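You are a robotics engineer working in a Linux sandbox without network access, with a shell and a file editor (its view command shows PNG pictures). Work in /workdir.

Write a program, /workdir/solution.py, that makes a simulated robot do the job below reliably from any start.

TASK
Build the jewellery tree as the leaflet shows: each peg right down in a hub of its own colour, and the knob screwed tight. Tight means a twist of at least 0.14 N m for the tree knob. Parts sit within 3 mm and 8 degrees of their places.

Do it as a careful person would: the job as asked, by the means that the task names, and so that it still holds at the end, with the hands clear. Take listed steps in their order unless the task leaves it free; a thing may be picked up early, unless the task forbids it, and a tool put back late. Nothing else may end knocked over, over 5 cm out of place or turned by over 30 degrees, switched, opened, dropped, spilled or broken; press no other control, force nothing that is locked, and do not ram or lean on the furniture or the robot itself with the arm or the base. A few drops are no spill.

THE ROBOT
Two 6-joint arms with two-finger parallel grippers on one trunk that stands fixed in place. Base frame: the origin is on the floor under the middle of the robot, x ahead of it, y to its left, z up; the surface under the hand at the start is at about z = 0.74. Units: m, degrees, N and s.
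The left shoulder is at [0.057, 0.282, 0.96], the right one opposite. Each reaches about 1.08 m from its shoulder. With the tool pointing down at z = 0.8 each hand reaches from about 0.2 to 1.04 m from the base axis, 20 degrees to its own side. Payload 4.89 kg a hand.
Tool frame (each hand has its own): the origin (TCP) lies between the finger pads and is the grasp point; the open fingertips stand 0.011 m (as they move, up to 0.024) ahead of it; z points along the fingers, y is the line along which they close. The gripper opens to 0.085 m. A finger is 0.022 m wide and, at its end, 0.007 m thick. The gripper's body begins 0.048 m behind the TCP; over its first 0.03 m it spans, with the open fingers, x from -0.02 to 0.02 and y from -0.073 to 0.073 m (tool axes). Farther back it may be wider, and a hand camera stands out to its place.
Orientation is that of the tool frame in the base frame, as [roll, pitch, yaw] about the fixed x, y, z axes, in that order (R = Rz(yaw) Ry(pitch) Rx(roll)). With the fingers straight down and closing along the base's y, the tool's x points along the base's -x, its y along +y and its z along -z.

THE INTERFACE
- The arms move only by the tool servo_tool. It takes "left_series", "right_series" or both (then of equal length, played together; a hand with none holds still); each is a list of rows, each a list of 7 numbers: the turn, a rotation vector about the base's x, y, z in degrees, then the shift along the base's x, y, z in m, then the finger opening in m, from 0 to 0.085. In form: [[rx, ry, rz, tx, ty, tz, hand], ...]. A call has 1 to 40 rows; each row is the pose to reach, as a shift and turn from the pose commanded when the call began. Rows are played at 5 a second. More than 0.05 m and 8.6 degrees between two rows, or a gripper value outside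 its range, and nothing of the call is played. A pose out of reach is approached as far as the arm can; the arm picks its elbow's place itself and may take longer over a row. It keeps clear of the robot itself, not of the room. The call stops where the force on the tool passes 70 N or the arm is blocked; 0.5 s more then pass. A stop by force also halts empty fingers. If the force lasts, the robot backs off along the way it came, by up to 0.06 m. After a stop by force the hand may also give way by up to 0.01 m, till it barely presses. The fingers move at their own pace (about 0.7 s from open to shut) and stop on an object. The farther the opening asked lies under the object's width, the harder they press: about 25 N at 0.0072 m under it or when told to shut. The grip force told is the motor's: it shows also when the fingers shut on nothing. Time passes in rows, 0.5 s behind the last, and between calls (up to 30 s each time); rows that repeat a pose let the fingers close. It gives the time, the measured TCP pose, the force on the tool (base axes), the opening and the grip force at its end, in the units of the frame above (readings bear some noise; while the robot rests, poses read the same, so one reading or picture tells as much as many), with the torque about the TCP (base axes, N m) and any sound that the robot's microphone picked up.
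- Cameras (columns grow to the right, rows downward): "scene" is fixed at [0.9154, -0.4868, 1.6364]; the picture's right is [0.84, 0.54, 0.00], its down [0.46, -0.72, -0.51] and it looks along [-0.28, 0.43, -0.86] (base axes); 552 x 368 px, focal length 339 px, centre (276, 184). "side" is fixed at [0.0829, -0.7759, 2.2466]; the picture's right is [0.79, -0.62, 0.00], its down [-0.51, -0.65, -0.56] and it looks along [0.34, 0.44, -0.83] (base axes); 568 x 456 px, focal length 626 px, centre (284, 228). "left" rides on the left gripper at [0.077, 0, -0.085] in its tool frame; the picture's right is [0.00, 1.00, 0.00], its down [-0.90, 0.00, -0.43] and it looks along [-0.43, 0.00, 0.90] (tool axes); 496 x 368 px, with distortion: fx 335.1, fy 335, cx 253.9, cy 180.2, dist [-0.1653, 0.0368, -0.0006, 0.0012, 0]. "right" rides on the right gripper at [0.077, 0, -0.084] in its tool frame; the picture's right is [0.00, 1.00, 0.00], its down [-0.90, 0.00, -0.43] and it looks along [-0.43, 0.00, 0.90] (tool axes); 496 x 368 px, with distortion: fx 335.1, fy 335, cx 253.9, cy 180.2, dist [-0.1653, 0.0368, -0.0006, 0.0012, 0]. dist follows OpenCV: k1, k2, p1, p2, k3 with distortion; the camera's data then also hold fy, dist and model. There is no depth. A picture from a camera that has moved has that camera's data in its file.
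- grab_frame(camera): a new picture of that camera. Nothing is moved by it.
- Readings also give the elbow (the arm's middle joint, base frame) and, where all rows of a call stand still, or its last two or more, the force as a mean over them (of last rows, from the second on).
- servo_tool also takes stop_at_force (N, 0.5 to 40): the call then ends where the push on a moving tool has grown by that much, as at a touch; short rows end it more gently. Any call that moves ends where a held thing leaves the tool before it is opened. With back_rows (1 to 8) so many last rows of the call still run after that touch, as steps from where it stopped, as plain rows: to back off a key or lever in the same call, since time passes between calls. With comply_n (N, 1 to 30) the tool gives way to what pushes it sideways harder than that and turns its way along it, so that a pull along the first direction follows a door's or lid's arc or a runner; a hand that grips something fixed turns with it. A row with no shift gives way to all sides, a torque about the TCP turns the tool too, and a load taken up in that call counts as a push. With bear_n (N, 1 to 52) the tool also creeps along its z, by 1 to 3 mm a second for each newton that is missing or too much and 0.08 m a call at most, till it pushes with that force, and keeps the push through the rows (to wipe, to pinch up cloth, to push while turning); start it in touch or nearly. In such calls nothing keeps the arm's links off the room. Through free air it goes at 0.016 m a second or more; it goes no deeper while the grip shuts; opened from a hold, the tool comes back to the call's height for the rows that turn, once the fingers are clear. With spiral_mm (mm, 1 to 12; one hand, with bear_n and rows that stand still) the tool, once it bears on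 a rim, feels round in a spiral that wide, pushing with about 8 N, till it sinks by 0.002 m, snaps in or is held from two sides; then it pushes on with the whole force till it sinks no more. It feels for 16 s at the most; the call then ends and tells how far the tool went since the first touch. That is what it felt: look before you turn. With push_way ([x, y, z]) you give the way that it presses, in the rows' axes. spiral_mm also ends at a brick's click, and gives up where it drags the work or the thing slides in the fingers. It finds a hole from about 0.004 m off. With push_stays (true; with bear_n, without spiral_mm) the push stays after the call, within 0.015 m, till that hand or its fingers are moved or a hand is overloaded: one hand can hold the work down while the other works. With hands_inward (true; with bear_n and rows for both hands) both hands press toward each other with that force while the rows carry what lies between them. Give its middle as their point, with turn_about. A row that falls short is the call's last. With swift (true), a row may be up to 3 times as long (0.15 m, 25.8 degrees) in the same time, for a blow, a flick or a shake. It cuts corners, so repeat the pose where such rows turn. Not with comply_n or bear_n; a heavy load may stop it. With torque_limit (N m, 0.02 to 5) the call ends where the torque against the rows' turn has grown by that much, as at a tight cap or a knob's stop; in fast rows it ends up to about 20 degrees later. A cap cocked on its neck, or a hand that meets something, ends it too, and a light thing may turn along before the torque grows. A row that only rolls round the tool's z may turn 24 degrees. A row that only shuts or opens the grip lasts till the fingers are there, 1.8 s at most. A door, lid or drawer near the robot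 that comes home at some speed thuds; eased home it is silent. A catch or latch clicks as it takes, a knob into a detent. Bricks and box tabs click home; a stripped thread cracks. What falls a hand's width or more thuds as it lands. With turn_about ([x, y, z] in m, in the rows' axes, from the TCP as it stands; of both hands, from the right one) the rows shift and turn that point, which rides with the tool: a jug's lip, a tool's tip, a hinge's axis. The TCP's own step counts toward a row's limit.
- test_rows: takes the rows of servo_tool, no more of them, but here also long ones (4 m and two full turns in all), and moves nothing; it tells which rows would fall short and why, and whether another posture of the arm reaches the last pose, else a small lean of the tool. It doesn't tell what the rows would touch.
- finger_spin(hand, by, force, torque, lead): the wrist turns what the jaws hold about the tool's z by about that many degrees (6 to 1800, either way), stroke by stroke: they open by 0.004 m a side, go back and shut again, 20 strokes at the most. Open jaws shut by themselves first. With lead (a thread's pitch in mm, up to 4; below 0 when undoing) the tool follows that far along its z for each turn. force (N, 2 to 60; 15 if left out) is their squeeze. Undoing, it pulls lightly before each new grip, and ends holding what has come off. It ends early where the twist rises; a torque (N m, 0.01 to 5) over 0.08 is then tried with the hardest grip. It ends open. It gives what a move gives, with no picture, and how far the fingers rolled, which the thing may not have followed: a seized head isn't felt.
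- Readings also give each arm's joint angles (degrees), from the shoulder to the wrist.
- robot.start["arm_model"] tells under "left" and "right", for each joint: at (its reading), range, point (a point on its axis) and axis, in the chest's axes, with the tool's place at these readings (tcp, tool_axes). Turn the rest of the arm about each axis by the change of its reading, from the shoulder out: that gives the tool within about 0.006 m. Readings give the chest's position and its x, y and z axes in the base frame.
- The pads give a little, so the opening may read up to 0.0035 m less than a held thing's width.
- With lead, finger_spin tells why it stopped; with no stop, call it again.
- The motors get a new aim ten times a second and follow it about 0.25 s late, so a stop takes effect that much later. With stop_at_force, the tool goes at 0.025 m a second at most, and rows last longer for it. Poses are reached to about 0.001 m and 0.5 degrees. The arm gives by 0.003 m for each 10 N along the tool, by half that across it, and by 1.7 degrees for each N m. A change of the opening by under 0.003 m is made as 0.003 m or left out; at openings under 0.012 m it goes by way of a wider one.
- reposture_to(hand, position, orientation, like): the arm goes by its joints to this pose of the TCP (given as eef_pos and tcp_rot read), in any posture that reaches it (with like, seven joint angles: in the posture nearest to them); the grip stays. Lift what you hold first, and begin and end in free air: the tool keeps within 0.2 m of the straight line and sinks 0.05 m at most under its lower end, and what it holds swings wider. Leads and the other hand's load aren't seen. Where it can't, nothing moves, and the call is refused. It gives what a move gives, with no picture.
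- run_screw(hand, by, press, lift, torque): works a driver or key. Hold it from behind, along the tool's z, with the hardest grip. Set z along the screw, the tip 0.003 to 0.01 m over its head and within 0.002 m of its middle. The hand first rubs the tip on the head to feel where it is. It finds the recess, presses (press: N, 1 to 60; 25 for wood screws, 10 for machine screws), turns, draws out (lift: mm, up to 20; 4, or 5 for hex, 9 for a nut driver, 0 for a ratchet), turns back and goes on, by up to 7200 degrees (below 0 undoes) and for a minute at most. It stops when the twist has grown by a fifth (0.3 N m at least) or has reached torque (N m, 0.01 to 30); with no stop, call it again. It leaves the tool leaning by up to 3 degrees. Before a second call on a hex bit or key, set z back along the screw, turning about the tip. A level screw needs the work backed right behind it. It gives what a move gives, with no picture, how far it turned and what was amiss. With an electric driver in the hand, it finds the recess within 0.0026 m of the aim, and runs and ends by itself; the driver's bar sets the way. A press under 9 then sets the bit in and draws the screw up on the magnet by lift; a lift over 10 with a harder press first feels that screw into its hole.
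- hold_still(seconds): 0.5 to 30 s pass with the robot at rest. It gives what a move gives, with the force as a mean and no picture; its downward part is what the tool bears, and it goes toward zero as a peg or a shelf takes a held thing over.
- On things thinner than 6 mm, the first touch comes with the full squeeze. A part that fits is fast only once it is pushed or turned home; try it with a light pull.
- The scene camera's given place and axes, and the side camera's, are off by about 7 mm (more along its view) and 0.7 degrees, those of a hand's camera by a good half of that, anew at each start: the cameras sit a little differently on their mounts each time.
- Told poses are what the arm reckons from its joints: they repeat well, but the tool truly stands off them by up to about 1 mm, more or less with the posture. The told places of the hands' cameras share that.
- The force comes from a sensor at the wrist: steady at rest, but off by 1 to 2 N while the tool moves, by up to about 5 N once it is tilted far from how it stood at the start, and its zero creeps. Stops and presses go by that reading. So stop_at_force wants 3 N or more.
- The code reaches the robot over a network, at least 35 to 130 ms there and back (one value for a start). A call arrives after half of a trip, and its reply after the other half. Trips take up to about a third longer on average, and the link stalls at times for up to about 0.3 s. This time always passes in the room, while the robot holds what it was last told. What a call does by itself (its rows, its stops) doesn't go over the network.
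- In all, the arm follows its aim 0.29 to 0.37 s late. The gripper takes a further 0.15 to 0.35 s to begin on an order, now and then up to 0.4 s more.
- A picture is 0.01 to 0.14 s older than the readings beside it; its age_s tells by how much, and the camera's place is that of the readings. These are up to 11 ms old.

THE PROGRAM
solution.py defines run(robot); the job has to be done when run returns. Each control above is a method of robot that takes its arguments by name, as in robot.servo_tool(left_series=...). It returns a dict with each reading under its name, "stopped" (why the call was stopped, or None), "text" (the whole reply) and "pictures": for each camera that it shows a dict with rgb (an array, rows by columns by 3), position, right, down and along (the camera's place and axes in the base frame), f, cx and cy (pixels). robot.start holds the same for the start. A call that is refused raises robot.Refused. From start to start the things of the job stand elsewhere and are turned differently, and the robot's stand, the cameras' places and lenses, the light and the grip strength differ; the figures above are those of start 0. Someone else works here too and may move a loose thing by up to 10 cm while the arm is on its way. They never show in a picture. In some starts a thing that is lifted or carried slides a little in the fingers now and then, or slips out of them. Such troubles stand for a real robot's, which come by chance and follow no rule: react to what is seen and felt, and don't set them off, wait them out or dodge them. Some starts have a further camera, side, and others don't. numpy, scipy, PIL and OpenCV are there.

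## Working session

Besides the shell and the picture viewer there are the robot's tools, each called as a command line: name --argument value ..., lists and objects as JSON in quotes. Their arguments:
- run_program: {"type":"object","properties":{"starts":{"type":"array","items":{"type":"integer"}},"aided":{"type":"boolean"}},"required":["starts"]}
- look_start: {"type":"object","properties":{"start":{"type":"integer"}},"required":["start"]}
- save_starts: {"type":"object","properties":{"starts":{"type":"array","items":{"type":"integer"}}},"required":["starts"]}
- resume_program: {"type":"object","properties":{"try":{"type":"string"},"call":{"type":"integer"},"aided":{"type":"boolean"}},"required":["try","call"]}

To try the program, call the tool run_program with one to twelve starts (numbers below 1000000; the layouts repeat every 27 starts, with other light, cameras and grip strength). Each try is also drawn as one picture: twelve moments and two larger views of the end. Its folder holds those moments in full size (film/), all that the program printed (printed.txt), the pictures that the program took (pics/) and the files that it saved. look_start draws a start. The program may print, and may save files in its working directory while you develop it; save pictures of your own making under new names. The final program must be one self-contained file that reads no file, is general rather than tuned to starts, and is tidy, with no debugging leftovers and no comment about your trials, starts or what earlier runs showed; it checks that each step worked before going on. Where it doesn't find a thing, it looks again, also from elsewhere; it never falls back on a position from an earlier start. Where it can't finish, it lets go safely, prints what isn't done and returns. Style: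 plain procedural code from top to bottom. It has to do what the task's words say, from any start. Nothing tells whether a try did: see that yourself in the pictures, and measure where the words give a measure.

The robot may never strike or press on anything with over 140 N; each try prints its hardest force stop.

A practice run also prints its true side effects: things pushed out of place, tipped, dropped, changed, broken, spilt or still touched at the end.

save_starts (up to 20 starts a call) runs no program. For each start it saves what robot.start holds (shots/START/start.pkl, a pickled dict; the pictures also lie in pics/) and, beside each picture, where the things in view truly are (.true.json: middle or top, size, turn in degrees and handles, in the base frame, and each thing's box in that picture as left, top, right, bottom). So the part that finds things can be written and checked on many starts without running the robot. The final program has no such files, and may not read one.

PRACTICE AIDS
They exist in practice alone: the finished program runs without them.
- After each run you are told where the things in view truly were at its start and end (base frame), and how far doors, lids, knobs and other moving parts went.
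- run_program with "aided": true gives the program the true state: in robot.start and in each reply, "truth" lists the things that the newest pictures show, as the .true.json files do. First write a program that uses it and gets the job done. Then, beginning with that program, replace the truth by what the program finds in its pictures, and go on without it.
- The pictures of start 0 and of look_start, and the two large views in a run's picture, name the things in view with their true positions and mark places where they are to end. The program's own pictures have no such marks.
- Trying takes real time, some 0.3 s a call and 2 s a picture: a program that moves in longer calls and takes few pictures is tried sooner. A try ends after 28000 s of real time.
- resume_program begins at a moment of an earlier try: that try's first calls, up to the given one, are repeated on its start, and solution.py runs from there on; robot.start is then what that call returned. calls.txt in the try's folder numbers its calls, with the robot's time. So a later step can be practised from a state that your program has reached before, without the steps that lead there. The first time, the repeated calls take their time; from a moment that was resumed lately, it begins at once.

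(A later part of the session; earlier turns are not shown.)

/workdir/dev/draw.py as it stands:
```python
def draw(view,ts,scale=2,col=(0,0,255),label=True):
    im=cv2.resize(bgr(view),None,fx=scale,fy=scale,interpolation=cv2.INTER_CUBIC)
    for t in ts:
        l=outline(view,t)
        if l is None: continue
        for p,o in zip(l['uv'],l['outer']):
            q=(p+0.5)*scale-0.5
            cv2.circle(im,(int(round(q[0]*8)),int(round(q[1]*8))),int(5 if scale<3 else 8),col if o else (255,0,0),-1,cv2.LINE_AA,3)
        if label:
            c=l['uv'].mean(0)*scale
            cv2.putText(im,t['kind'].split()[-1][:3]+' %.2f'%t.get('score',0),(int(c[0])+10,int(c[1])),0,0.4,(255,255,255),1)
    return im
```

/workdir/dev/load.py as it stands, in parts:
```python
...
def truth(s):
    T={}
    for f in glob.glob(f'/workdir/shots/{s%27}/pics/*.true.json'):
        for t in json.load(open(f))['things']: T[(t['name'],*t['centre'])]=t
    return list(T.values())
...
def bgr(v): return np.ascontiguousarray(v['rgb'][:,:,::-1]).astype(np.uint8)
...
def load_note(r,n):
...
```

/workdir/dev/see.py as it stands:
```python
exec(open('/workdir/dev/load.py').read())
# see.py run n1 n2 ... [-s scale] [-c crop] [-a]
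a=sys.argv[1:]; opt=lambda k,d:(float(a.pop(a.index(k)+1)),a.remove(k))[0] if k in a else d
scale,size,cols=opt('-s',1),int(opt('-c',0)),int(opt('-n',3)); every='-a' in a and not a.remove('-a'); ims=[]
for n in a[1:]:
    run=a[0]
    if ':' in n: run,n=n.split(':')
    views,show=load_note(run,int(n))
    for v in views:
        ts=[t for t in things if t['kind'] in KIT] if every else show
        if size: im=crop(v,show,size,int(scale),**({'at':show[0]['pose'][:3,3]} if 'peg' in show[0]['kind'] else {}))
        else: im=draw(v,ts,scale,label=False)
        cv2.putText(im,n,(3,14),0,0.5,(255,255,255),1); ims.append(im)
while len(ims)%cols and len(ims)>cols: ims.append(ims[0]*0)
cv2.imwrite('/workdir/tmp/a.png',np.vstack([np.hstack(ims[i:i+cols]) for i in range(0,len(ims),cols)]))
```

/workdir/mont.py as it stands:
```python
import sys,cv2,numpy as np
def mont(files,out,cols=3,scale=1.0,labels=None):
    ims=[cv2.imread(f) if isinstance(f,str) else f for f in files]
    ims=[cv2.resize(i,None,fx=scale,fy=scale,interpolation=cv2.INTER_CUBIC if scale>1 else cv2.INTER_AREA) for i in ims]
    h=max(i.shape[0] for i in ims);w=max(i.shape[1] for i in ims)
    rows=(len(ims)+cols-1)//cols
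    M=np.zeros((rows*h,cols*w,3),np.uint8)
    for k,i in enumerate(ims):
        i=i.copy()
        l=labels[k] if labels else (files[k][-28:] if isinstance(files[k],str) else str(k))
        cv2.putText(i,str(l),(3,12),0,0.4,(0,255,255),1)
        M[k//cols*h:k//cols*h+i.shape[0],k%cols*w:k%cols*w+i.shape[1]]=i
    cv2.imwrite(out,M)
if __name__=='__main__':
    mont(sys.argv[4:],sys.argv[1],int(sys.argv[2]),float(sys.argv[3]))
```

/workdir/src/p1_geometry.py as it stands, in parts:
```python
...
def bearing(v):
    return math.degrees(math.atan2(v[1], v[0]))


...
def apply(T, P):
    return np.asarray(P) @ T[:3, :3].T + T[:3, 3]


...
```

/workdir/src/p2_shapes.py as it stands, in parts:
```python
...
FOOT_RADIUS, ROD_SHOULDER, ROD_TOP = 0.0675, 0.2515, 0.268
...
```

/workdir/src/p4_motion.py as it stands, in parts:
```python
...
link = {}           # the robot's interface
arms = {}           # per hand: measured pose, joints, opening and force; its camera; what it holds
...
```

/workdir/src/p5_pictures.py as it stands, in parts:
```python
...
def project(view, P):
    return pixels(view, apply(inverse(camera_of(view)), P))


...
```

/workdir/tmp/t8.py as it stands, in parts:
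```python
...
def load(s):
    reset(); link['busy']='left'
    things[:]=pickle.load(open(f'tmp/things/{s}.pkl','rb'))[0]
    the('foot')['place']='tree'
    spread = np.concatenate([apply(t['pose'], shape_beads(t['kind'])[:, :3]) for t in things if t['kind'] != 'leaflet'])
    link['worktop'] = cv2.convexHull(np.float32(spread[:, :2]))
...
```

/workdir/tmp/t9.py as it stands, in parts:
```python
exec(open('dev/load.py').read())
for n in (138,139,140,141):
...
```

View /workdir/tmp/a.png

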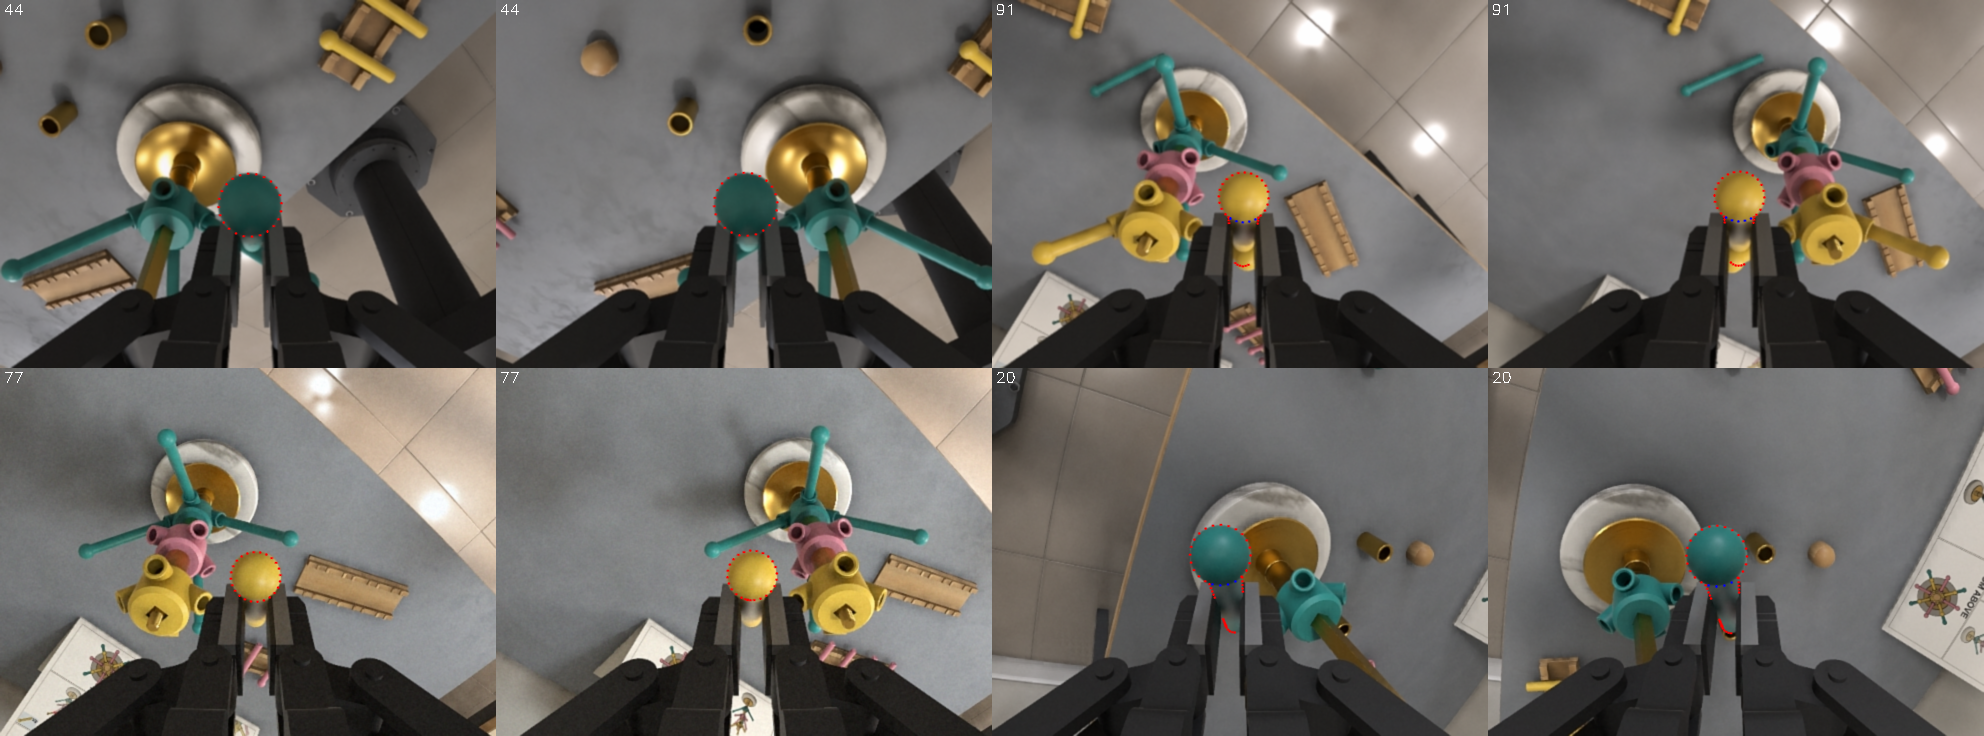

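```bash
cd /workdir && cat > tmp/h1.py <<'EOF'
exec(open('dev/load.py').read())
import re
items=[]
for run in ['023_start2','024_start1','024_start4','024_start7','024_start8','024_start16']:
    L=open(f'runs/{run}/log.txt').read().split('\n')
    for i,l in enumerate(L):
        if l.startswith('held') and ' peg ' in l: items.append((run,int(l.split('#')[-1]),l))
pickle.dump(items,open('tmp/heldpegs.pkl','wb'))
print(len(items))
ims=[]
for run,n,l in items:
    views,show=load_note(run,n)
    v=views[0]
    im=cv2.resize(bgr(v)[160:300,210:290],None,fx=2,fy=2,interpolation=cv2.INTER_CUBIC)
    cv2.putText(im,run[9:]+':%d'%n,(3,14),0,0.5,(255,255,255),1); ims.append(im)
cols=12
while len(ims)%cols: ims.append(ims[0]*0)
cv2.imwrite('tmp/a.png',np.vstack([np.hstack(ims[i:i+cols]) for i in range(0,len(ims),cols)]))
EOF
python tmp/h1.py
```

```text
48
```

View /workdir/tmp/a.png

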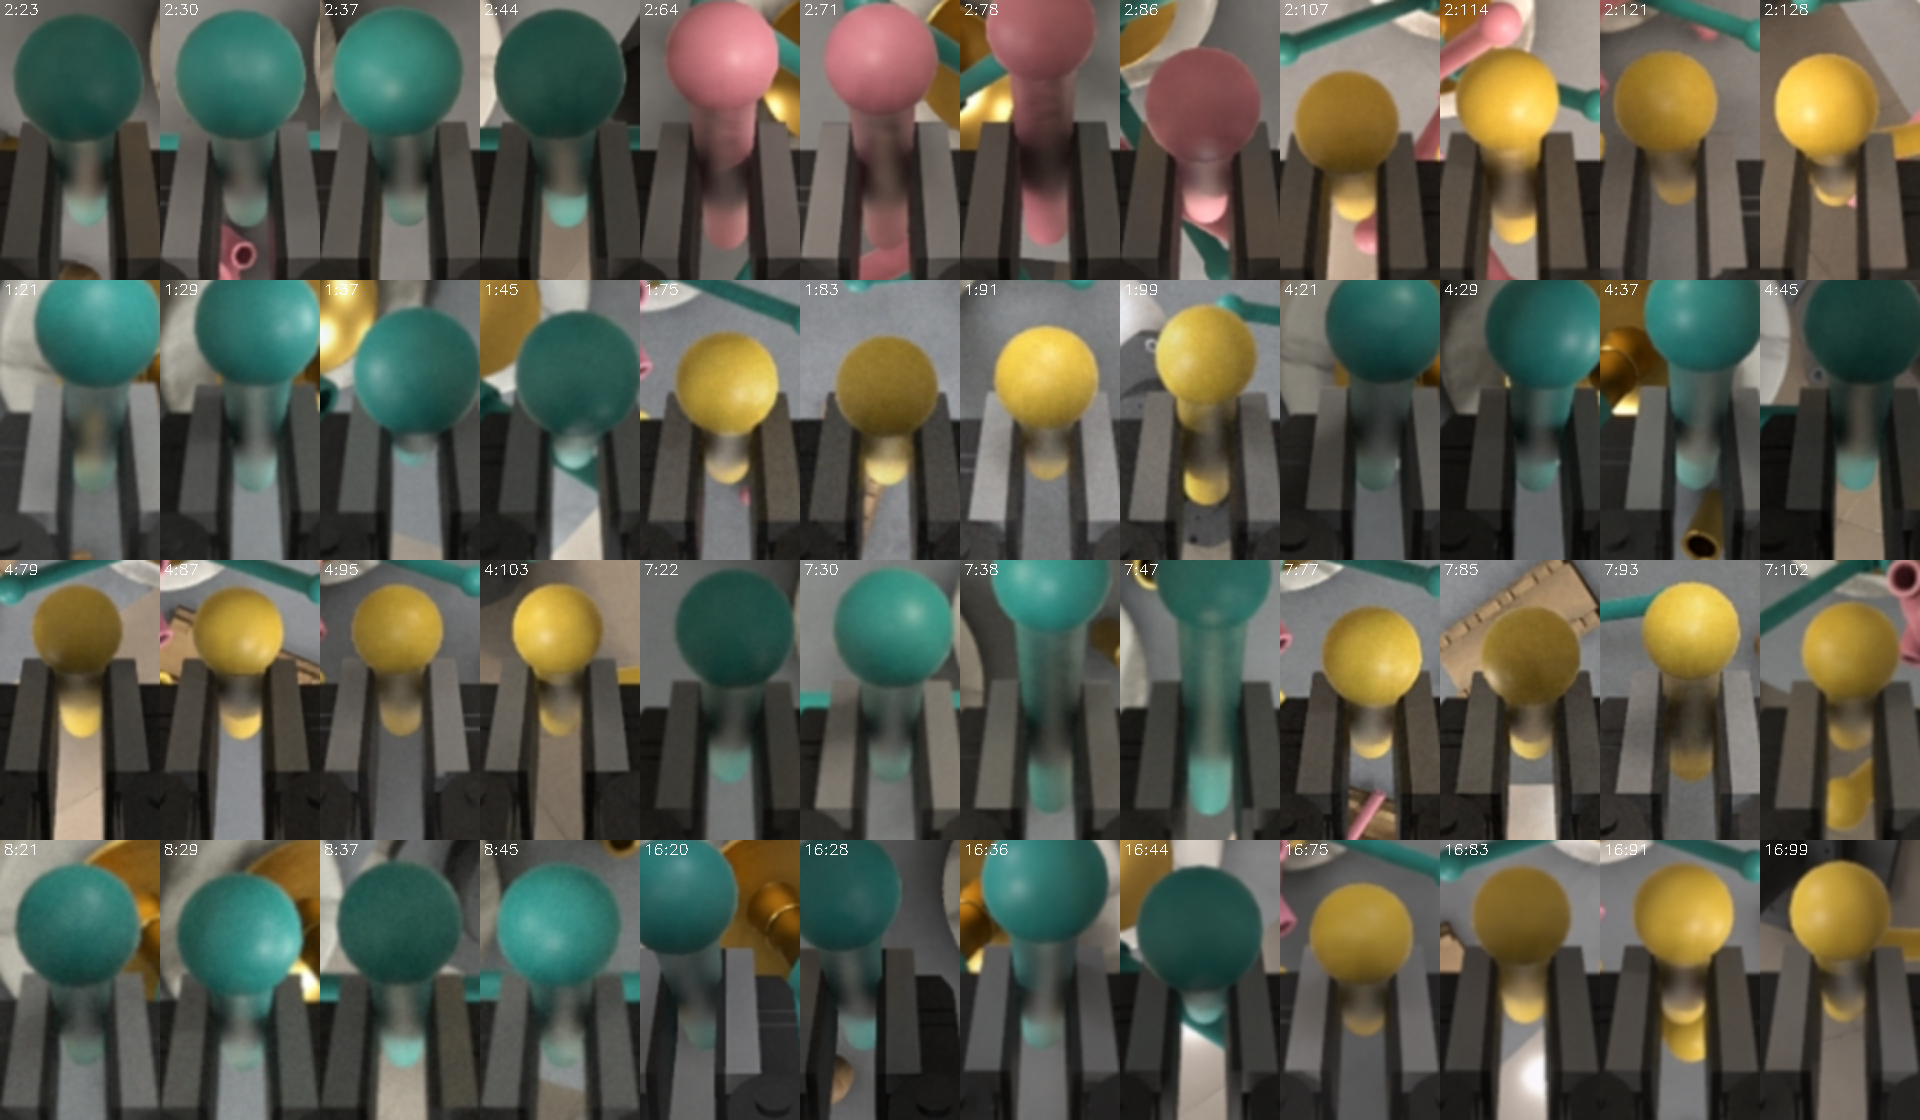

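```bash
cd /workdir && for r in 023_start2 024_start1 024_start4 024_start7; do echo == $r; grep -A12 -E '^step (yellow|pink) peg' runs/$r/log.txt | grep -E '^(grip (yellow|pink) peg|held (yellow|pink) peg|press|peg |entry (yellow|pink) peg)' | sed -e 's/ #[0-9]*$//' | cut -c1-400; done | head -100
```

```text
== 023_start2
grip pink peg left False 0.0097 [-0.13 0.7 -0.41] 
held pink peg [-0.4486 0.3938 0.0872] [0.0165 -0.1809 0.0625] (0.9805 0.2197 36)
entry pink peg left 2 2.425e-05 0.1669
press -1.0:0,-0,0.1 0.2:0,-0,0.1 1.1:0,0,0.5 2.0:0,-0,0.3 2.7:0,-1,1.7 3.7:1,-1,3.7 4.9:1,-2,5.5 6.0:0,-2,7.0 7.4:1,-1,9.8 8.5:0,-1,11.0 10.5:1,0,13.2 11.7:1,0,13.4 14.1:0,2,13.3 15.8:0,-0,12.8 18.0:1,0,12.8 19.9:0,0,13.5 21.3:1,1,15.3 22.9:-0,1,15.4 
peg [0.01 -0.05 -17.5] [0.0101 -0.1252 0] (0.9306 0.3112 102)
grip pink peg left False 0.0097 [-0.45 0.95 -0.67] 
held pink peg [-0.8412 0.5965 0.1255] [-0.0058 -0.1819 -0.0208] (0.8258 0.2996 37)
entry pink peg left 1 1.078e-05 0.1628
press -1.6:-0,-0,0.2 0.0:0,-0,-0.2 0.5:-0,0,0.1 2.0:0,1,0.7 2.2:-0,-0,2.3 2.1:-0,-1,5.3 3.5:0,-1,6.6 5.1:-0,-0,5.5 6.8:-1,-1,7.9 8.7:0,-0,9.4 10.6:0,1,9.3 13.0:-0,1,9.4 14.3:0,1,9.5 16.6:-0,-0,9.6 18.9:-0,-0,8.6 19.1:-0,0,12.0 20.0:-1,1,15.8 22.4:-1,2,16.1 
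peg [0.04 0.15 -17.56] [0.242 -0.0669 -0] (0.9455 0.3564 102)
grip pink peg left False 0.0097 [0 1.03 -0.89] 
held pink peg [-1.81 0.35 -3.38] [0.08 -2.54 -0.07] (0.7931 0.2827 39)
entry pink peg left 0 -1.262e-05 0.1863
press -2.0:-0,0,0.4 -0.6:0,0,0.6 0.2:0,-0,1.9 0.3:-0,-0,3.8 0.5:1,-0,5.7 0.8:0,-0,6.7 0.9:1,1,8.4 1.2:0,1,9.8 2.3:0,1,10.6 2.7:-0,1,10.6 4.1:1,1,10.7 5.9:0,1,10.6 7.8:0,1,11.2 9.6:1,2,11.7 11.4:0,2,11.7 13.2:1,1,11.9 15.2:0,2,12.1 17.0:0,2,11.7 18.9:0,2,12.4 20.5:0,2,12.9 22.6:1,3,13.6 
peg [0.52 1.05 -16.36] [0.433 -1.12 0] (0 0.2123 103)
grip pink peg left False 0.0097 [0.77 -0.95 -0.18] 
grip pink peg left False 0.0097 [0.02 1.2 -0.82] 
held pink peg [-0.9371 0.4522 0.3727] [0.0493 0.2837 0.0198] (0.8552 0.218 29)
entry pink peg left 3 -15 0.1458
press -1.0:0,0,-0.2 -0.3:-0,0,-0.1 0.7:-0,-0,0.3 1.5:0,-1,1.2 1.8:-0,-1,3.2 2.5:1,-0,4.2 2.9:1,0,5.1 3.6:-0,-0,5.7 4.6:0,1,7.1 5.9:0,0,9.1 7.7:-0,1,12.0 8.6:1,1,12.4 10.1:0,1,12.6 12.7:1,1,12.6 15.1:1,1,12.4 16.7:0,1,12.6 18.6:0,1,13.0 19.3:-0,1,15.5 20.7:0,1,15.6 23.0:1,1,15.7 
peg [0.11 0.09 -17.31] [0.221 -0.1065 0] (0.8675 0.3845 103)
grip yellow peg right False 0.0097 [-0.85 -0.03 1.58] 
held yellow peg [-0.7484 0.6684 -1.13] [-0.0034 0.0334 -0.0034] (0.9304 0.2689 29)
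entry yellow peg right 1 1.614e-05 0.1905
press -0.7:0,-0,-0.2 -0.3:0,-0,-0.5 1.1:1,-0,-0.6 1.8:0,-0,-0.3 3.2:0,-1,-0.4 4.4:0,-1,1.2 6.5:0,-1,2.0 8.2:1,0,3.4 9.8:-1,-1,3.8 11.6:-0,-1,4.1 13.9:-1,-0,3.0 15.7:-1,-1,3.8 18.0:-1,-1,3.8 19.6:-0,-0,3.9 20.1:1,-0,7.3 20.5:0,1,10.3 21.4:0,3,12.4 22.1:-0,4,15.9 22.3:1,6,18.3 22.7:1,9,23.2 
peg [-0.34 -0.2 -17.57] [-0.18 2.34 -0] (0.8711 0.276 94)
grip yellow peg right False 0.0097 [-0.47 0.11 0.88] 
held yellow peg [0.9982 -0.0661 -0.4355] [-0.0126 0.0704 -0.0152] (0.9989 0.2534 33)
entry yellow peg right 0 7.981e-08 0.2181
press -0.7:0,0,0.1 -0.0:-0,0,0.1 1.2:-0,0,-0.0 2.3:-0,0,-0.0 2.6:0,-0,0.1 3.6:0,-0,3.1 4.6:-0,-1,4.5 5.9:-1,-0,6.0 7.6:-1,1,8.2 8.7:-1,1,9.3 10.8:-1,2,11.1 11.7:-1,2,12.0 13.7:0,2,11.8 16.0:-1,2,12.2 18.4:-0,3,12.1 19.9:-0,3,12.4 21.0:0,4,16.0 21.1:-0,6,19.9 21.7:0,9,24.5 
peg [0.26 -0.22 -17.55] [-0.4043 0.6834 0] (0.885 0.1956 95)
grip yellow peg right False 0.0101 [-1.18 -0.39 1.35] 
held yellow peg [-0.33 -2 -1.19] [0.0003 -0.5126 0.0268] (0.922 0.2682 44)
entry yellow peg right 3 15 0.1843
press -1.7:0,0,-0.5 -0.3:0,0,-0.0 1.4:0,1,-0.6 1.6:1,0,-0.7 2.8:1,0,-0.5 3.6:1,1,0.2 4.5:0,1,4.1 6.4:0,0,3.6 8.0:-1,1,6.4 9.6:-1,0,7.5 10.8:0,1,8.2 13.6:-0,1,7.8 15.0:1,1,7.4 16.4:-0,1,8.7 18.4:-1,1,9.0 20.3:-0,1,9.2 22.2:-0,1,8.8 23.8:-1,1,8.9 
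peg [-0.48 -0.01 -19.84] [0.2 3.44 0] (0.6014 0 91)
grip yellow peg right False 0.0101 [-1.03 -0.24 2.04] 
held yellow peg [-1.53 -0.98 -1.58] [-0.0037 -0.2132 -0.01] (0.9913 0.2358 27)
entry yellow peg right 2 27 0.2789
press -1.5:0,-0,0.3 -0.5:0,-0,0.2 0.7:1,0,0.2 2.0:0,0,0.2 2.6:1,1,1.1 3.3:0,0,2.1 5.1:1,0,3.2 6.7:1,-0,4.6 8.0:-0,-0,5.5 9.5:0,-0,6.2 11.8:1,0,6.5 13.5:0,0,6.3 15.4:0,0,6.4 17.2:1,1,6.6 19.7:0,-1,6.1 20.1:0,-0,8.1 22.0:1,1,9.4 24.1:-0,1,9.6 
peg [0.01 -0.38 -17.42] [-0.3563 0.063 0] (0.8574 0.3828 96)
== 024_start1
grip yellow peg right False 0.0096 [0.9 0.34 0.89] 40.7 0 [-17.15 0 43.98] [0.7431 -0 -0.6691] 
held yellow peg [1.66 -0.18 -1.53] [-0.1085 0.0642 -0.1255] (0.9878 0.4294 54)
entry yellow peg right 2 3.622e-05 0.1947
press -0.7:0,0,0.3 0.6:0,0,0.6 1.3:-0,1,1.8 2.6:0,1,2.9 4.2:0,-0,3.8 6.0:0,1,5.6 7.7:1,1,7.2 10.3:1,1,7.2 13.2:2,0,7.7 15.6:1,1,7.6 17.4:2,1,8.3 18.4:0,3,13.0 19.2:0,5,16.8/t1 19.7:-0,8,21.7/t1 20.0:-1,10,26.4/t1
peg [0.25 -0.02 -17.46] [0.0791 0.282 0] (0.8642 0.4866 94)
grip yellow peg right False 0.0096 [1.34 -0.1 0.56] 40.5 0.0005 [-17.15 0 43.98] [0.7431 -0 -0.6691] 
held yellow peg [1.252 1.101 -1.147] [-0.015 0.3142 -0.0138] (0.9178 0.3696 58)
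entry yellow peg right 3 12 0.2831
press -0.5:0,-1,0.1 0.7:-0,-0,1.2 1.9:0,-1,2.0 3.7:0,-0,3.0 5.2:0,-0,4.0 6.9:-0,-0,5.0 9.4:1,-0,5.3 11.6:1,-1,5.4 15.2:-0,1,5.5 17.2:-0,1,5.3 17.9:2,0,9.6 18.2:2,3,12.9 19.3:1,5,16.5/t1 19.3:1,6,19.9/t1 20.2:-0,8,23.1/t1 20.5:-0,10,27.0/t1
peg [-0.18 -0.28 -16.94] [-0.5909 0.9643 0.0001] (0.8879 0.3079 96)
grip yellow peg right False 0.0096 [0.77 -0.45 0.31] 40.7 0 [-17.15 0 43.98] [0.7431 -0 -0.6691] 
held yellow peg [0.07 -0.54 -1.78] [-0.0614 0.1482 -0.0625] (0.995 0.424 52)
entry yellow peg right 1 -12 0.326
press -0.8:1,-1,0.4 0.3:-0,-0,0.4 1.7:-0,0,1.7 1.8:1,0,4.2 4.4:0,1,5.5 5.3:-0,1,6.8 7.2:0,0,8.3 9.6:0,1,8.9 11.8:0,0,8.8 14.4:-1,1,9.0 16.6:-2,1,9.4 18.4:-2,1,10.2 18.7:-0,3,14.1 19.6:-1,4,16.6 20.0:-0,6,20.7/t1 20.7:-0,9,25.7/t1
peg [0.14 0.36 -17.28] [1.149 1.177 0.0004] (0.9113 0.2771 96)
grip yellow peg right False 0.0096 [0.47 -0.88 0.43] 40.7 0.0005 [-18.03 -0 41.01] [0.8387 0 -0.5446] 
held yellow peg [0.03 0.66 -2.13] [-0.0797 0.4052 -0.097] (0.909 0.4976 60)
entry yellow peg right 0 25 0.7859
press -0.4:1,1,-0.5 0.6:1,1,-0.2 2.0:1,1,1.9 2.4:0,-0,3.3 3.5:1,1,5.1 6.0:-0,1,6.4 6.4:0,1,8.0 8.3:1,2,10.2 10.8:-0,3,11.3 13.6:0,2,11.2 15.9:1,3,11.0 18.0:1,3,11.2 18.9:1,5,14.8 19.6:1,7,18.6/t1 19.8:0,9,23.0/t1 20.4:-0,11,27.0/t1
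peg [-0.08 -0.32 -17.03] [-0.96 1.49 0] (0.8463 0.4138 93)
== 024_start4
grip yellow peg right False 0.0099 [0.28 -1.06 1.13] 27.5 0 [-20.04 -5.37 44.98] [0.7178 0.1923 -0.6691] 
held yellow peg [0.1261 -0.4865 0.4156] [-0.1682 0.2292 -0.163] (0.9936 0.397 57)
entry yellow peg right 3 -15 0.1885
press -0.4:-0,0,-0.1 0.7:1,0,-0.1 1.8:0,-1,1.3 3.1:1,0,3.0 4.8:0,-1,5.6 6.2:0,1,7.4 8.8:1,1,9.1 11.0:0,1,8.7/t1 13.2:0,1,9.9/t2 14.9:0,2,11.6/t2 16.9:1,2,11.8/t2 19.1:-0,2,11.7/t2 21.4:1,3,13.0/t2 22.6:1,4,14.9/t2
peg [0.26 -0.39 -10.23] [-2.36 2.81 -0.02] (0.4443 0.136 106)
grip yellow peg right False 0.0099 [0.29 -1.36 0.93] 28 0.0005 [-20.04 -5.37 44.98] [0.7178 0.1923 -0.6691] 
held yellow peg [-1.274 -1.228 -0.2978] [-0.1378 0.3164 -0.1297] (0.8911 0.3922 56)
entry yellow peg right 2 -15 0.1879
press -0.3:-0,0,0.2 0.7:0,-0,1.3 0.8:0,0,6.3 2.3:-0,0,6.1 3.5:-0,0,7.4 5.0:-0,1,9.0 7.2:-0,1,9.3/t1 10.0:0,1,9.2/t1 11.8:0,2,9.9/t2 14.4:0,2,12.0/t2 16.9:0,3,12.2/t2 18.7:-0,3,13.1/t2 20.3:-1,4,14.3/t2 22.2:-0,5,16.5/t3 24.4:-1,5,16.9/t3
peg [0.24 -0.05 -3.71] [-1.84 2.35 -0.02] (0.3422 0.2099 116)
grip yellow peg right False 0.0099 [0.35 -0.95 1.07] 28.6 0 [-20.04 -5.37 44.98] [0.7178 0.1923 -0.6691] 
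held yellow peg [-1.64 0.39 -0.03] [-0.1226 0.1514 -0.12] (0.8942 0.4267 54)
entry yellow peg right 1 -15 0.185
press -0.9:0,-0,0.1 0.9:0,-0,-0.2 1.6:1,-0,2.8 2.8:1,0,3.9 3.8:0,-0,5.1 5.4:1,0,7.7 7.2:0,0,9.1 10.3:-0,0,9.0/t1 12.3:0,1,9.4/t2 13.3:0,2,12.2/t2 15.8:0,2,11.5/t2 18.0:0,2,11.8/t2 20.1:1,3,13.6/t2 21.2:0,4,15.5/t2 23.2:0,5,17.8/t2
peg [-0.728 0.7803 -0.9105] [-1.45 3.52 0] (0.5546 0.146 129)
grip yellow peg right False 0.0099 [-0.12 -0.67 0.46] 28.2 0.0005 [-20.04 5.37 44.98] [0.7178 -0.1923 -0.6691] 
held yellow peg [-0.589 0.78 0.1096] [0.0852 0.2745 0.0809] (0.999 0.4293 56)
entry yellow peg right 0 27 0.2992
press -1.2:-0,-0,-0.4 1.3:-0,0,-0.4 1.7:-0,-0,0.5 3.2:0,-0,1.6 5.7:0,-1,2.6 7.9:0,-0,4.0 10.0:0,-1,3.8 12.3:-1,0,3.7 15.3:1,0,4.1 17.4:0,1,3.6 18.4:0,0,7.5 19.5:0,2,10.5/t1 21.8:-0,2,11.5/t1 24.3:-0,2,11.4/t1
peg [-0.26 0.02 -17.22] [0.21 0.4227 0.0032] (0.8527 0.3362 96)
== 024_start7
grip yellow peg right False 0.0097 [0.86 -0.73 1.37] 31.4 0 [-17.15 0 43.98] [0.7431 -0 -0.6691] 
held yellow peg [10.57 0.62 6.45] [3.62 11.88 -2.27] (0.9865 0 51)
entry yellow peg right 2 6.092e-06 0.3083
press -0.7:-0,0,0.9 -0.5:0,1,5.2 2.0:-0,2,2.8 2.2:-2,3,5.6 2.3:-2,2,8.0 3.2:-1,2,9.7 6.3:-0,2,9.2/t1 9.0:0,2,8.6/t1 11.7:0,2,8.8/t2 13.2:1,2,9.4/t2 15.3:0,3,10.9/t2 17.7:0,3,11.3/t3 20.8:0,3,9.7/t3 24.0:-0,2,8.6/t4
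peg [0.81 -0.12 -31.67] [0.03 -1.57 -0.01] (0.1226 0.1478 65)
grip yellow peg right False 0.0097 [1.21 -1.09 0.58] 31.5 0.0005 [-17.15 -0 43.98] [0.7431 0 -0.6691] 
held yellow peg [-0.55 -0.59 -1.6] [-0.1125 -0.0431 -0.1485] (0.8808 0.3269 53)
entry yellow peg right 3 40 0.5164
press -0.7:0,0,0.0 0.9:0,-0,-0.1 1.9:-0,-0,2.0 3.0:1,-1,3.4 5.0:0,-0,4.3 6.0:1,-0,6.0 7.8:1,-0,7.6 10.0:1,0,8.4 12.5:0,0,7.4 14.9:-0,-0,7.9 17.4:-0,-0,8.6 18.6:2,1,10.0 19.2:0,3,13.5 19.7:1,5,16.3/t1 19.8:0,7,20.3/t1 20.5:-1,9,23.7/t1 20.3:0,11,27.7/t1
peg [-0.12 -0.41 -17.74] [-1.32 0.5 0.01] (0.8405 0.3047 87)
grip yellow peg right False 0.0097 [1.52 -0.5 0.63] 31.6 0 [-18.03 -0 41.01] [0.8387 0 -0.5446] 
held yellow peg [2.39 0.99 -1.29] [3.97 0.43 -3.63] (0.8236 0.4814 64)
entry yellow peg right 1 -25 0.4215
press -0.0:0,-1,0.2 0.8:0,-0,0.2 1.6:1,0,2.5 1.7:1,1,4.9 4.2:-0,1,6.8 5.4:2,2,6.4 6.9:1,1,7.5 9.1:2,2,9.5 12.0:1,1,9.2 13.8:1,2,9.3 15.5:2,2,10.4 17.6:3,4,11.3 17.8:1,5,14.9 18.7:1,6,18.2 19.2:2,9,22.4 19.3:3,11,26.3
peg [0.2 0.46 -17.89] [1.7 1.25 0] (0.877 0.248 91)
```

```bash
cd /workdir && for r in 024_start1 024_start4 024_start7 024_start8 024_start16; do echo == $r; grep -E '^(grip teal peg|press)' runs/$r/log.txt | head -8 | sed -e 's/ #[0-9]*$//' | python -c "
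import sys,re
for l in sys.stdin:
    if l.startswith('grip'): print(l.split(']')[1].split('[')[0], l.split('[',2)[2].strip(),end=' ')
    else: print(' '.join(x.split(':')[0]+':'+x.split(',')[-1] for x in l.split()[-9:]))
"; done; echo; grep -E '^press' runs/023_start2/log.txt | head -4 | cut -c150-400
```

```text
== 024_start1
 41 0  -16.56 -4.44 63.98] [0.7178 0.1923 -0.6691] 6.3:5.8 7.6:7.9 10.0:8.3 13.4:7.9 15.1:7.7 17.4:7.9 18.4:12.5 18.8:19.0 19.5:26.1
 40.6 0.0005  -16.56 -4.44 63.98] [0.7178 0.1923 -0.6691] 9.0:11.2 11.7:11.1 14.0:11.1 16.2:11.4 18.0:12.9 18.1:17.7 18.5:24.3 20.4:25.1 22.5:25.7
 30.8 0.002  -15.62 -4.18 68.02] [0.6337 0.1698 -0.7547] 7.5:11.2 9.1:12.4 11.9:12.5 14.7:12.6 16.6:12.7 18.7:14.6 18.8:18.8 19.9:22.0 22.4:22.5
 40.8 0  -15.62 -4.18 68.02] [0.6337 0.1698 -0.7547] 11.3:10.9 13.5:10.7 16.2:10.1 18.6:10.6 18.9:14.4 19.0:19.7 19.2:23.8 21.2:25.2 23.6:26.1
== 024_start4
 27.7 0  -17.15 0 63.98] [0.7431 -0 -0.6691] 6.7:8.2 8.6:11.0 11.2:10.9 13.1:11.5 16.0:11.1 18.0:11.5 19.5:15.1 21.4:18.5 23.4:19.8
 27.6 0.0005  -17.15 0 63.98] [0.7431 -0 -0.6691] 7.5:5.2 10.4:5.3 12.2:5.3 15.1:5.6 18.2:5.5 18.4:11.1 18.4:15.5 19.7:19.5 22.7:19.6
 20.4 0.002  -17.15 0 63.98] [0.7431 -0 -0.6691] 6.1:9.6 7.8:11.6 9.5:12.1 12.4:12.4 14.9:12.2 17.2:12.3 19.4:14.2 21.2:14.4 24.0:14.4
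 27.6 0  -17.15 0 63.98] [0.7431 -0 -0.6691] 8.6:7.6 11.2:7.8 13.5:7.8 15.6:7.9 17.6:9.5 17.9:14.4 18.9:19.2 21.3:19.6 23.1:19.9
== 024_start7
 32.2 0  -16.56 -4.44 63.98] [0.7178 0.1923 -0.6691] 8.5:11.7 10.8:12.7 13.1:12.8 15.4:12.7 18.5:12.5 19.1:16.1 19.4:20.8 21.7:20.9 24.5:21.5
 31.6 0.0005  -16.56 -4.44 63.98] [0.7178 0.1923 -0.6691] 8.4:4.5 10.0:5.4 12.3:5.5 15.2:5.5 17.4:5.3 19.5:7.9 19.7:15.6 20.2:20.5 23.1:19.2
 24.2 0.002  -17.42 -4.67 61.01] [0.8101 0.2171 -0.5446] 12.5:5.1 15.4:4.8 17.3:5.2 18.4:7.8 18.5:11.8 18.7:16.3 21.0:17.9 21.5:20.6 23.7:21.3
 31.8 0  -17.42 -4.67 61.01] [0.8101 0.2171 -0.5446] 10.1:5.8 12.3:5.8 14.7:6.0 17.7:6.0 18.3:9.3 18.4:14.5 18.8:19.0 20.6:20.2 23.8:20.3
== 024_start8
 24.3 0  -16.56 4.44 63.98] [0.7178 -0.1923 -0.6691] 6.8:6.7 9.0:8.2 11.8:8.3 13.7:8.3 16.8:8.2 18.3:9.3 19.7:15.7 21.8:16.5 24.3:15.4
 24.4 0.0005  -16.56 4.44 63.98] [0.7178 -0.1923 -0.6691] 7.1:4.8 9.8:5.5 12.0:5.4 14.8:5.4 17.0:5.4 18.7:7.8 18.8:14.3 19.6:18.5 23.0:15.7
 17 0.002  -16.56 4.44 63.98] [0.7178 -0.1923 -0.6691] 7.3:4.2 9.8:5.5 12.1:5.5 14.3:5.7 16.8:5.6 19.1:6.9 19.1:11.3 21.1:13.5 24.1:12.7
 24.2 0  -16.56 4.44 63.98] [0.7178 -0.1923 -0.6691] 7.0:5.3 9.6:6.4 12.2:6.5 13.8:6.3 17.0:6.2 18.4:8.1 18.7:12.5 19.4:16.0 22.8:13.9
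== 024_start16
 44.5 0  -16.56 4.44 63.98] [0.7178 -0.1923 -0.6691] 10.1:10.2 12.7:10.1 14.5:10.3 17.4:10.4 17.7:16.0 18.0:23.0 20.4:25.1 22.1:25.1 24.4:27.2
 45.6 0.0005  -16.56 4.44 63.98] [0.7178 -0.1923 -0.6691] 8.3:11.3 10.5:11.6 12.8:11.3 15.1:11.7 18.1:11.5 18.7:14.2 18.8:20.8 19.9:23.3 22.4:24.1
 27.6 0.002  -16.56 -4.44 63.98] [0.7178 0.1923 -0.6691] 7.7:10.6 10.6:10.6 13.2:11.9 15.7:11.1 17.9:12.4 18.2:17.0 18.5:22.1 20.2:24.3 22.8:23.8
 45.4 0  -15.62 -4.18 68.02] [0.6337 0.1698 -0.7547] 2.8:21.8 3.0:23.4 5.8:23.4 12.4:18.4 12.9:19.4 17.6:13.4 21.0:12.3 21.8:15.1 29.4:7.4

15.0:1,1,6.7 16.9:0,0,6.2 18.7:1,0,6.4 20.3:1,0,7.2 20.6:1,-0,12.0 20.8:0,-1,15.5 23.2:0,0,14.8 
2.9:-1,0,9.6 14.8:-1,-0,9.4 17.1:0,0,9.5 18.5:1,0,10.1 20.1:-0,1,10.9 21.1:-0,0,15.3 22.8:1,0,16.0 
-1,10.7 10.7:-0,-0,12.4 12.4:1,0,12.2 14.5:0,0,12.5 16.5:0,-0,12.4 18.3:1,1,12.3 20.1:1,1,12.2 20.7:1,1,14.4 22.7:1,-0,15.2 
,-0,9.1 12.2:-0,0,8.9 14.1:-1,-0,9.2 15.7:-1,-1,9.3 17.7:-1,1,9.2 20.0:-1,-1,9.4 20.3:-1,1,11.7 20.8:-0,-0,15.2 22.6:-1,0,15.4 
```

```bash
cd /workdir && grep -n -B6 -A10 TROUBLE runs/024_start4/log.txt | cut -c1-220; cat runs/024_start4/printed.txt | head; head -c 1500 runs/024_start4/calls.txt; grep -n "left the tool" runs/024_start4/calls.txt | head
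```

```text
98-thread 0.08 False [0.42 -0.03 72.05] [0.55 -0.85 -0.1] 
99-thread 0.147 False [-0.11 -0.43 5.15] [0.43 -0.57 -0.35] 
100-landed True [0.014 0.414 0.052] [0.38 -0.7 0.18] 
101-step pink hub #057
102-look pink hub [-0.4163 0.9088 0.3413] [-0.0386 -0.0378 -0.0575] 0.9073 #058
103-grip pink hub right False 0.0381 [-0.11 0.04 -0.19] 27.9 0 [-5.17 5.17 37.31] [0.5 -0.5 -0.7071] 
104:TROUBLE the pink hub slipped out of the right hand 585.2 #059
105-look pink hub [0.0343 -0.1743 0.4237] [0.0176 0.0547 0.191] 0.9804 #060
106-grip pink hub right False 0.0381 [-0.36 -1.23 11.43] 27.3 0 [-5.17 5.17 1.69] [0.5 -0.5 0.7071] 
107-put pink hub [0.3106 -0 -0.0495] [0.8 -0.6 -0.3] 
108-look pink hub [-0.72 -3.35 0.03] [-0.0019 0.0038 -0.224] 0 #061
109-look pink hub [-0.5562 -0.1268 0.1819] [0.0061 -0.0585 -0.2377] 0.866 #062
110-grip pink hub right False 0.0381 [0.02 -0.49 -0.24] 27.6 0 [5.17 -5.17 37.31] [-0.5 0.5 -0.7071] 
111-held pink hub [-0.25 -1.39 -0.18] [0.2417 -0.3421 0.2212] (0.9225 0.8261 172) #063
112-tree foot [0.64 -2.19 0.69] [-0.0021 0.0082 -0.0018] (0.8987 0.6835 142) #064
113-entry pink hub right 0 0 0.1141 #065
114-thread 0.01 False [0.64 0 106] [0.23 -0.33 0.19] 
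the pink hub slipped out of the right hand
1 1.5 s servo_tool
2 2.8 s servo_tool
3 5.3 s servo_tool
4 7.1 s servo_tool
5 7.2 s grab_frame
6 9.3 s servo_tool
7 9.4 s grab_frame
8 11.3 s servo_tool
9 11.4 s grab_frame
10 14.6 s servo_tool
11 14.6 s grab_frame
12 19.8 s servo_tool
13 19.9 s grab_frame
14 23.0 s servo_tool
15 25.3 s servo_tool
16 25.4 s grab_frame
17 27.5 s servo_tool
18 27.6 s grab_frame
19 29.6 s servo_tool
20 29.6 s grab_frame
21 32.8 s servo_tool
22 32.9 s grab_frame
23 38.0 s servo_tool
24 38.1 s grab_frame
25 70.6 s servo_tool
26 72.7 s servo_tool
27 72.8 s grab_frame
28 75.3 s servo_tool
29 79.6 s servo_tool
30 85.5 s servo_tool
31 85.6 s grab_frame
32 87.1 s servo_tool
33 89.2 s servo_tool
34 90.9 s servo_tool
35 93.8 s servo_tool
36 99.5 s servo_tool
37 102.2 s servo_tool
38 104.5 s servo_tool
39 106.0 s servo_tool
40 108.2 s servo_tool
41 113.2 s servo_tool
42 113.3 s grab_frame
43 118.0 s servo_tool
44 118.1 s grab_frame
45 119.7 s servo_tool
46 121.8 s servo_tool
47 122.9 s servo_tool
48 124.0 s servo_tool
49 125.7 s servo_tool
50 127.6 s servo_tool
51 130.8 s servo_tool
52 130.8 s grab_frame
53 132.4 s servo_tool
54 132.5 s grab_frame
55 134.0 s servo_tool
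56 135.3 s servo_tool
57 136.4 s servo_tool
58 137.5 s servo_tool
59 137.6 s grab_frame
60 138.9 s servo_tool
61 140.6 s servo_tool
62 142.1 s servo_tool
63 143.4 s servo_tool
64 145.1 s servo_tool
65 148.2 s servo_tool
66 152.7 s servo_tool
67 157.2 s servo_tool
68 159.6 s servo_tool
69 161.3 s servo_tool
70 163.4 s servo_tool
71 171.7 s s
```

```bash
cd /workdir && awk '{t=$2; d=t-p; p=t; if (t>545 && t<610) printf "%s:%.1f%s ", $1, d, ($4=="grab_frame"?"G":"")}' runs/024_start4/calls.txt; echo; cat > tmp/h2.py <<'EOF'
exec(open('dev/load.py').read())
v,s=load_note('024_start4',58); print(s[0]['pose'])
load_note('024_start4',59); print(arms['right']['pose'], link['calls'])
v,s=load_note('024_start4',60); print(s[0]['pose'])
EOF
python tmp/h2.py; python dev/see.py 024_start4 58 60 61 62 -s 1 -n 4
```

```text
299:1.5 300:1.4 301:1.0 302:0.1G 303:1.4 304:1.7 305:1.5 306:1.3 307:1.7 308:3.1 309:3.9 310:2.5 311:1.7 312:2.2 313:4.0 314:3.5 315:0.1G 316:1.3 317:2.1 318:1.9 319:1.9 320:1.4 321:3.5 322:2.3 323:0.1G 324:2.1 325:0.1G 326:1.9 327:0.1G 328:3.2 329:0.1G 330:5.1 331:0.1G 332:3.2 333:2.1 334:0.1G 
[[ 0.999  0.05  -0.001  0.764]
 [-0.05   0.999 -0.001 -0.345]
 [ 0.001  0.001  1.     0.74 ]
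 [ 0.     0.     0.     1.   ]]
[[-0.728  0.406  0.552  0.752]
 [ 0.309  0.913 -0.265 -0.258]
 [-0.612 -0.022 -0.791  0.867]
 [ 0.     0.     0.     1.   ]] 262
[[-0.519  0.855 -0.001  0.684]
 [ 0.855  0.519 -0.    -0.279]
 [ 0.    -0.001 -1.     0.774]
 [ 0.     0.     0.     1.   ]]
```

View /workdir/tmp/a.png

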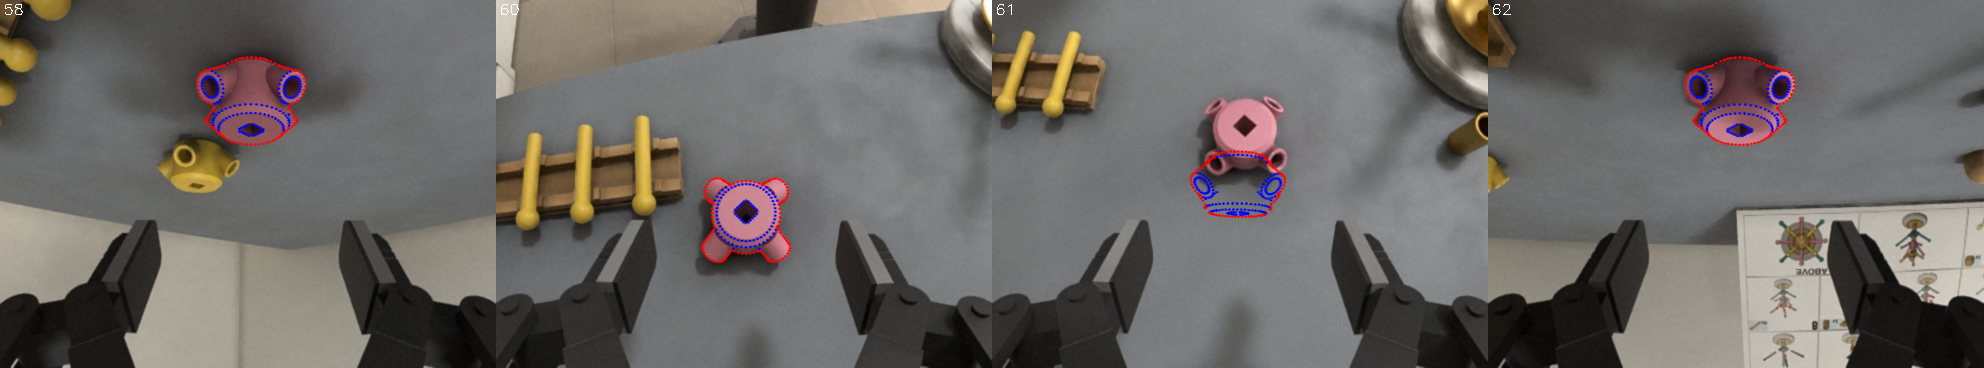

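```bash
cd /workdir && cat > tmp/h3.py <<'EOF'
exec(open('dev/load.py').read())
items=[]
for run in ['023_start2','024_start1','024_start4','024_start7','024_start8','024_start16']:
    for l in open(f'runs/{run}/log.txt').read().split('\n'):
        if l.startswith('rod'): items.append((run,int(l.split('#')[-1]),l))
pickle.dump(items,open('tmp/rods.pkl','wb'))
ims=[]
for run,n,l in items:
    views,show=load_note(run,n); v=views[0]
    c=project(v,apply(show[0]['pose'],(0,0,ROD_SHOULDER)))
    im=cv2.resize(cv2.getRectSubPix(cv2.imdecode(v['png'],1)[:,:,::-1].copy(),(44,44),(float(c[0]),float(c[1]))),None,fx=6,fy=6,interpolation=cv2.INTER_CUBIC)
    cv2.putText(im,run[9:]+':%d %.1f'%(n,bearing(show[0]['pose'][:3,0])),(3,14),0,0.5,(0,0,255),2); ims.append(im)
cols=7
while len(ims)%cols: ims.append(ims[0]*0)
cv2.imwrite('tmp/a.png',np.vstack([np.hstack(ims[i:i+cols]) for i in range(0,len(ims),cols)]))
for s in (2,1,4,7,8,16): print(s,[t.get('turn',t) for t in truth(s) if 'foot' in t['name']][:1])
EOF
python tmp/h3.py; grep -h '^rod' runs/024_start8/log.txt | cut -c1-250
```

```text
2 [{'name': 'marble tree foot', 'centre': [0.598, -0.073, 0.874], 'size': [0.136, 0.136, 0.268], 'yaw': -84.0, 'tilt': 0, 'foot_top_z': [0.74, 1.008], 'box': [-14, 113, 79, 222]}]
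1 [{'name': 'marble tree foot', 'centre': [0.781, 0.088, 0.874], 'size': [0.136, 0.136, 0.268], 'yaw': -105.0, 'tilt': 0, 'foot_top_z': [0.74, 1.008], 'box': [72, 166, 172, 257]}]
4 [{'name': 'marble tree foot', 'centre': [0.75, -0.139, 0.874], 'size': [0.136, 0.136, 0.268], 'yaw': -83.0, 'tilt': 0, 'foot_top_z': [0.74, 1.008], 'box': [-14, 140, 7, 218]}]
7 [{'name': 'marble tree foot', 'centre': [0.787, 0.165, 0.874], 'size': [0.136, 0.136, 0.268], 'yaw': 0.0, 'tilt': 0, 'foot_top_z': [0.74, 1.008], 'box': [-15, 182, 115, 333]}]
8 [{'name': 'marble tree foot', 'centre': [0.833, 0.052, 0.874], 'size': [0.136, 0.136, 0.268], 'yaw': -88.0, 'tilt': 0, 'foot_top_z': [0.74, 1.008], 'box': [-15, 168, 119, 324]}]
16 [{'name': 'marble tree foot', 'centre': [0.638, -0.04, 0.874], 'size': [0.136, 0.136, 0.268], 'yaw': -98.0, 'tilt': 0, 'foot_top_z': [0.74, 1.008]}]
rod right [0.8358 0.0522] 6.039 0.9986 ((0.3762 -33.45) (0.6505 -3.11) (0.6659 1.447) (0.6625 1.912) (0.672 2.513) (0.6893 6.039)) #002
rod left [0.6412 0.0209] 5.699 0.9985 ((0.353 -39.72) (0.6897 4.919) (0.7039 5.289) (0.7105 5.699) (0.7102 5.972) (0.7093 6.527)) #003
rod left [0.6411 0.0199] 11.84 0.972 ((0.3486 -39.58) (0.5415 -4.41) (0.6174 7.266) (0.6161 7.625) (0.5967 8.18) (0.6184 11.84)) #052
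```

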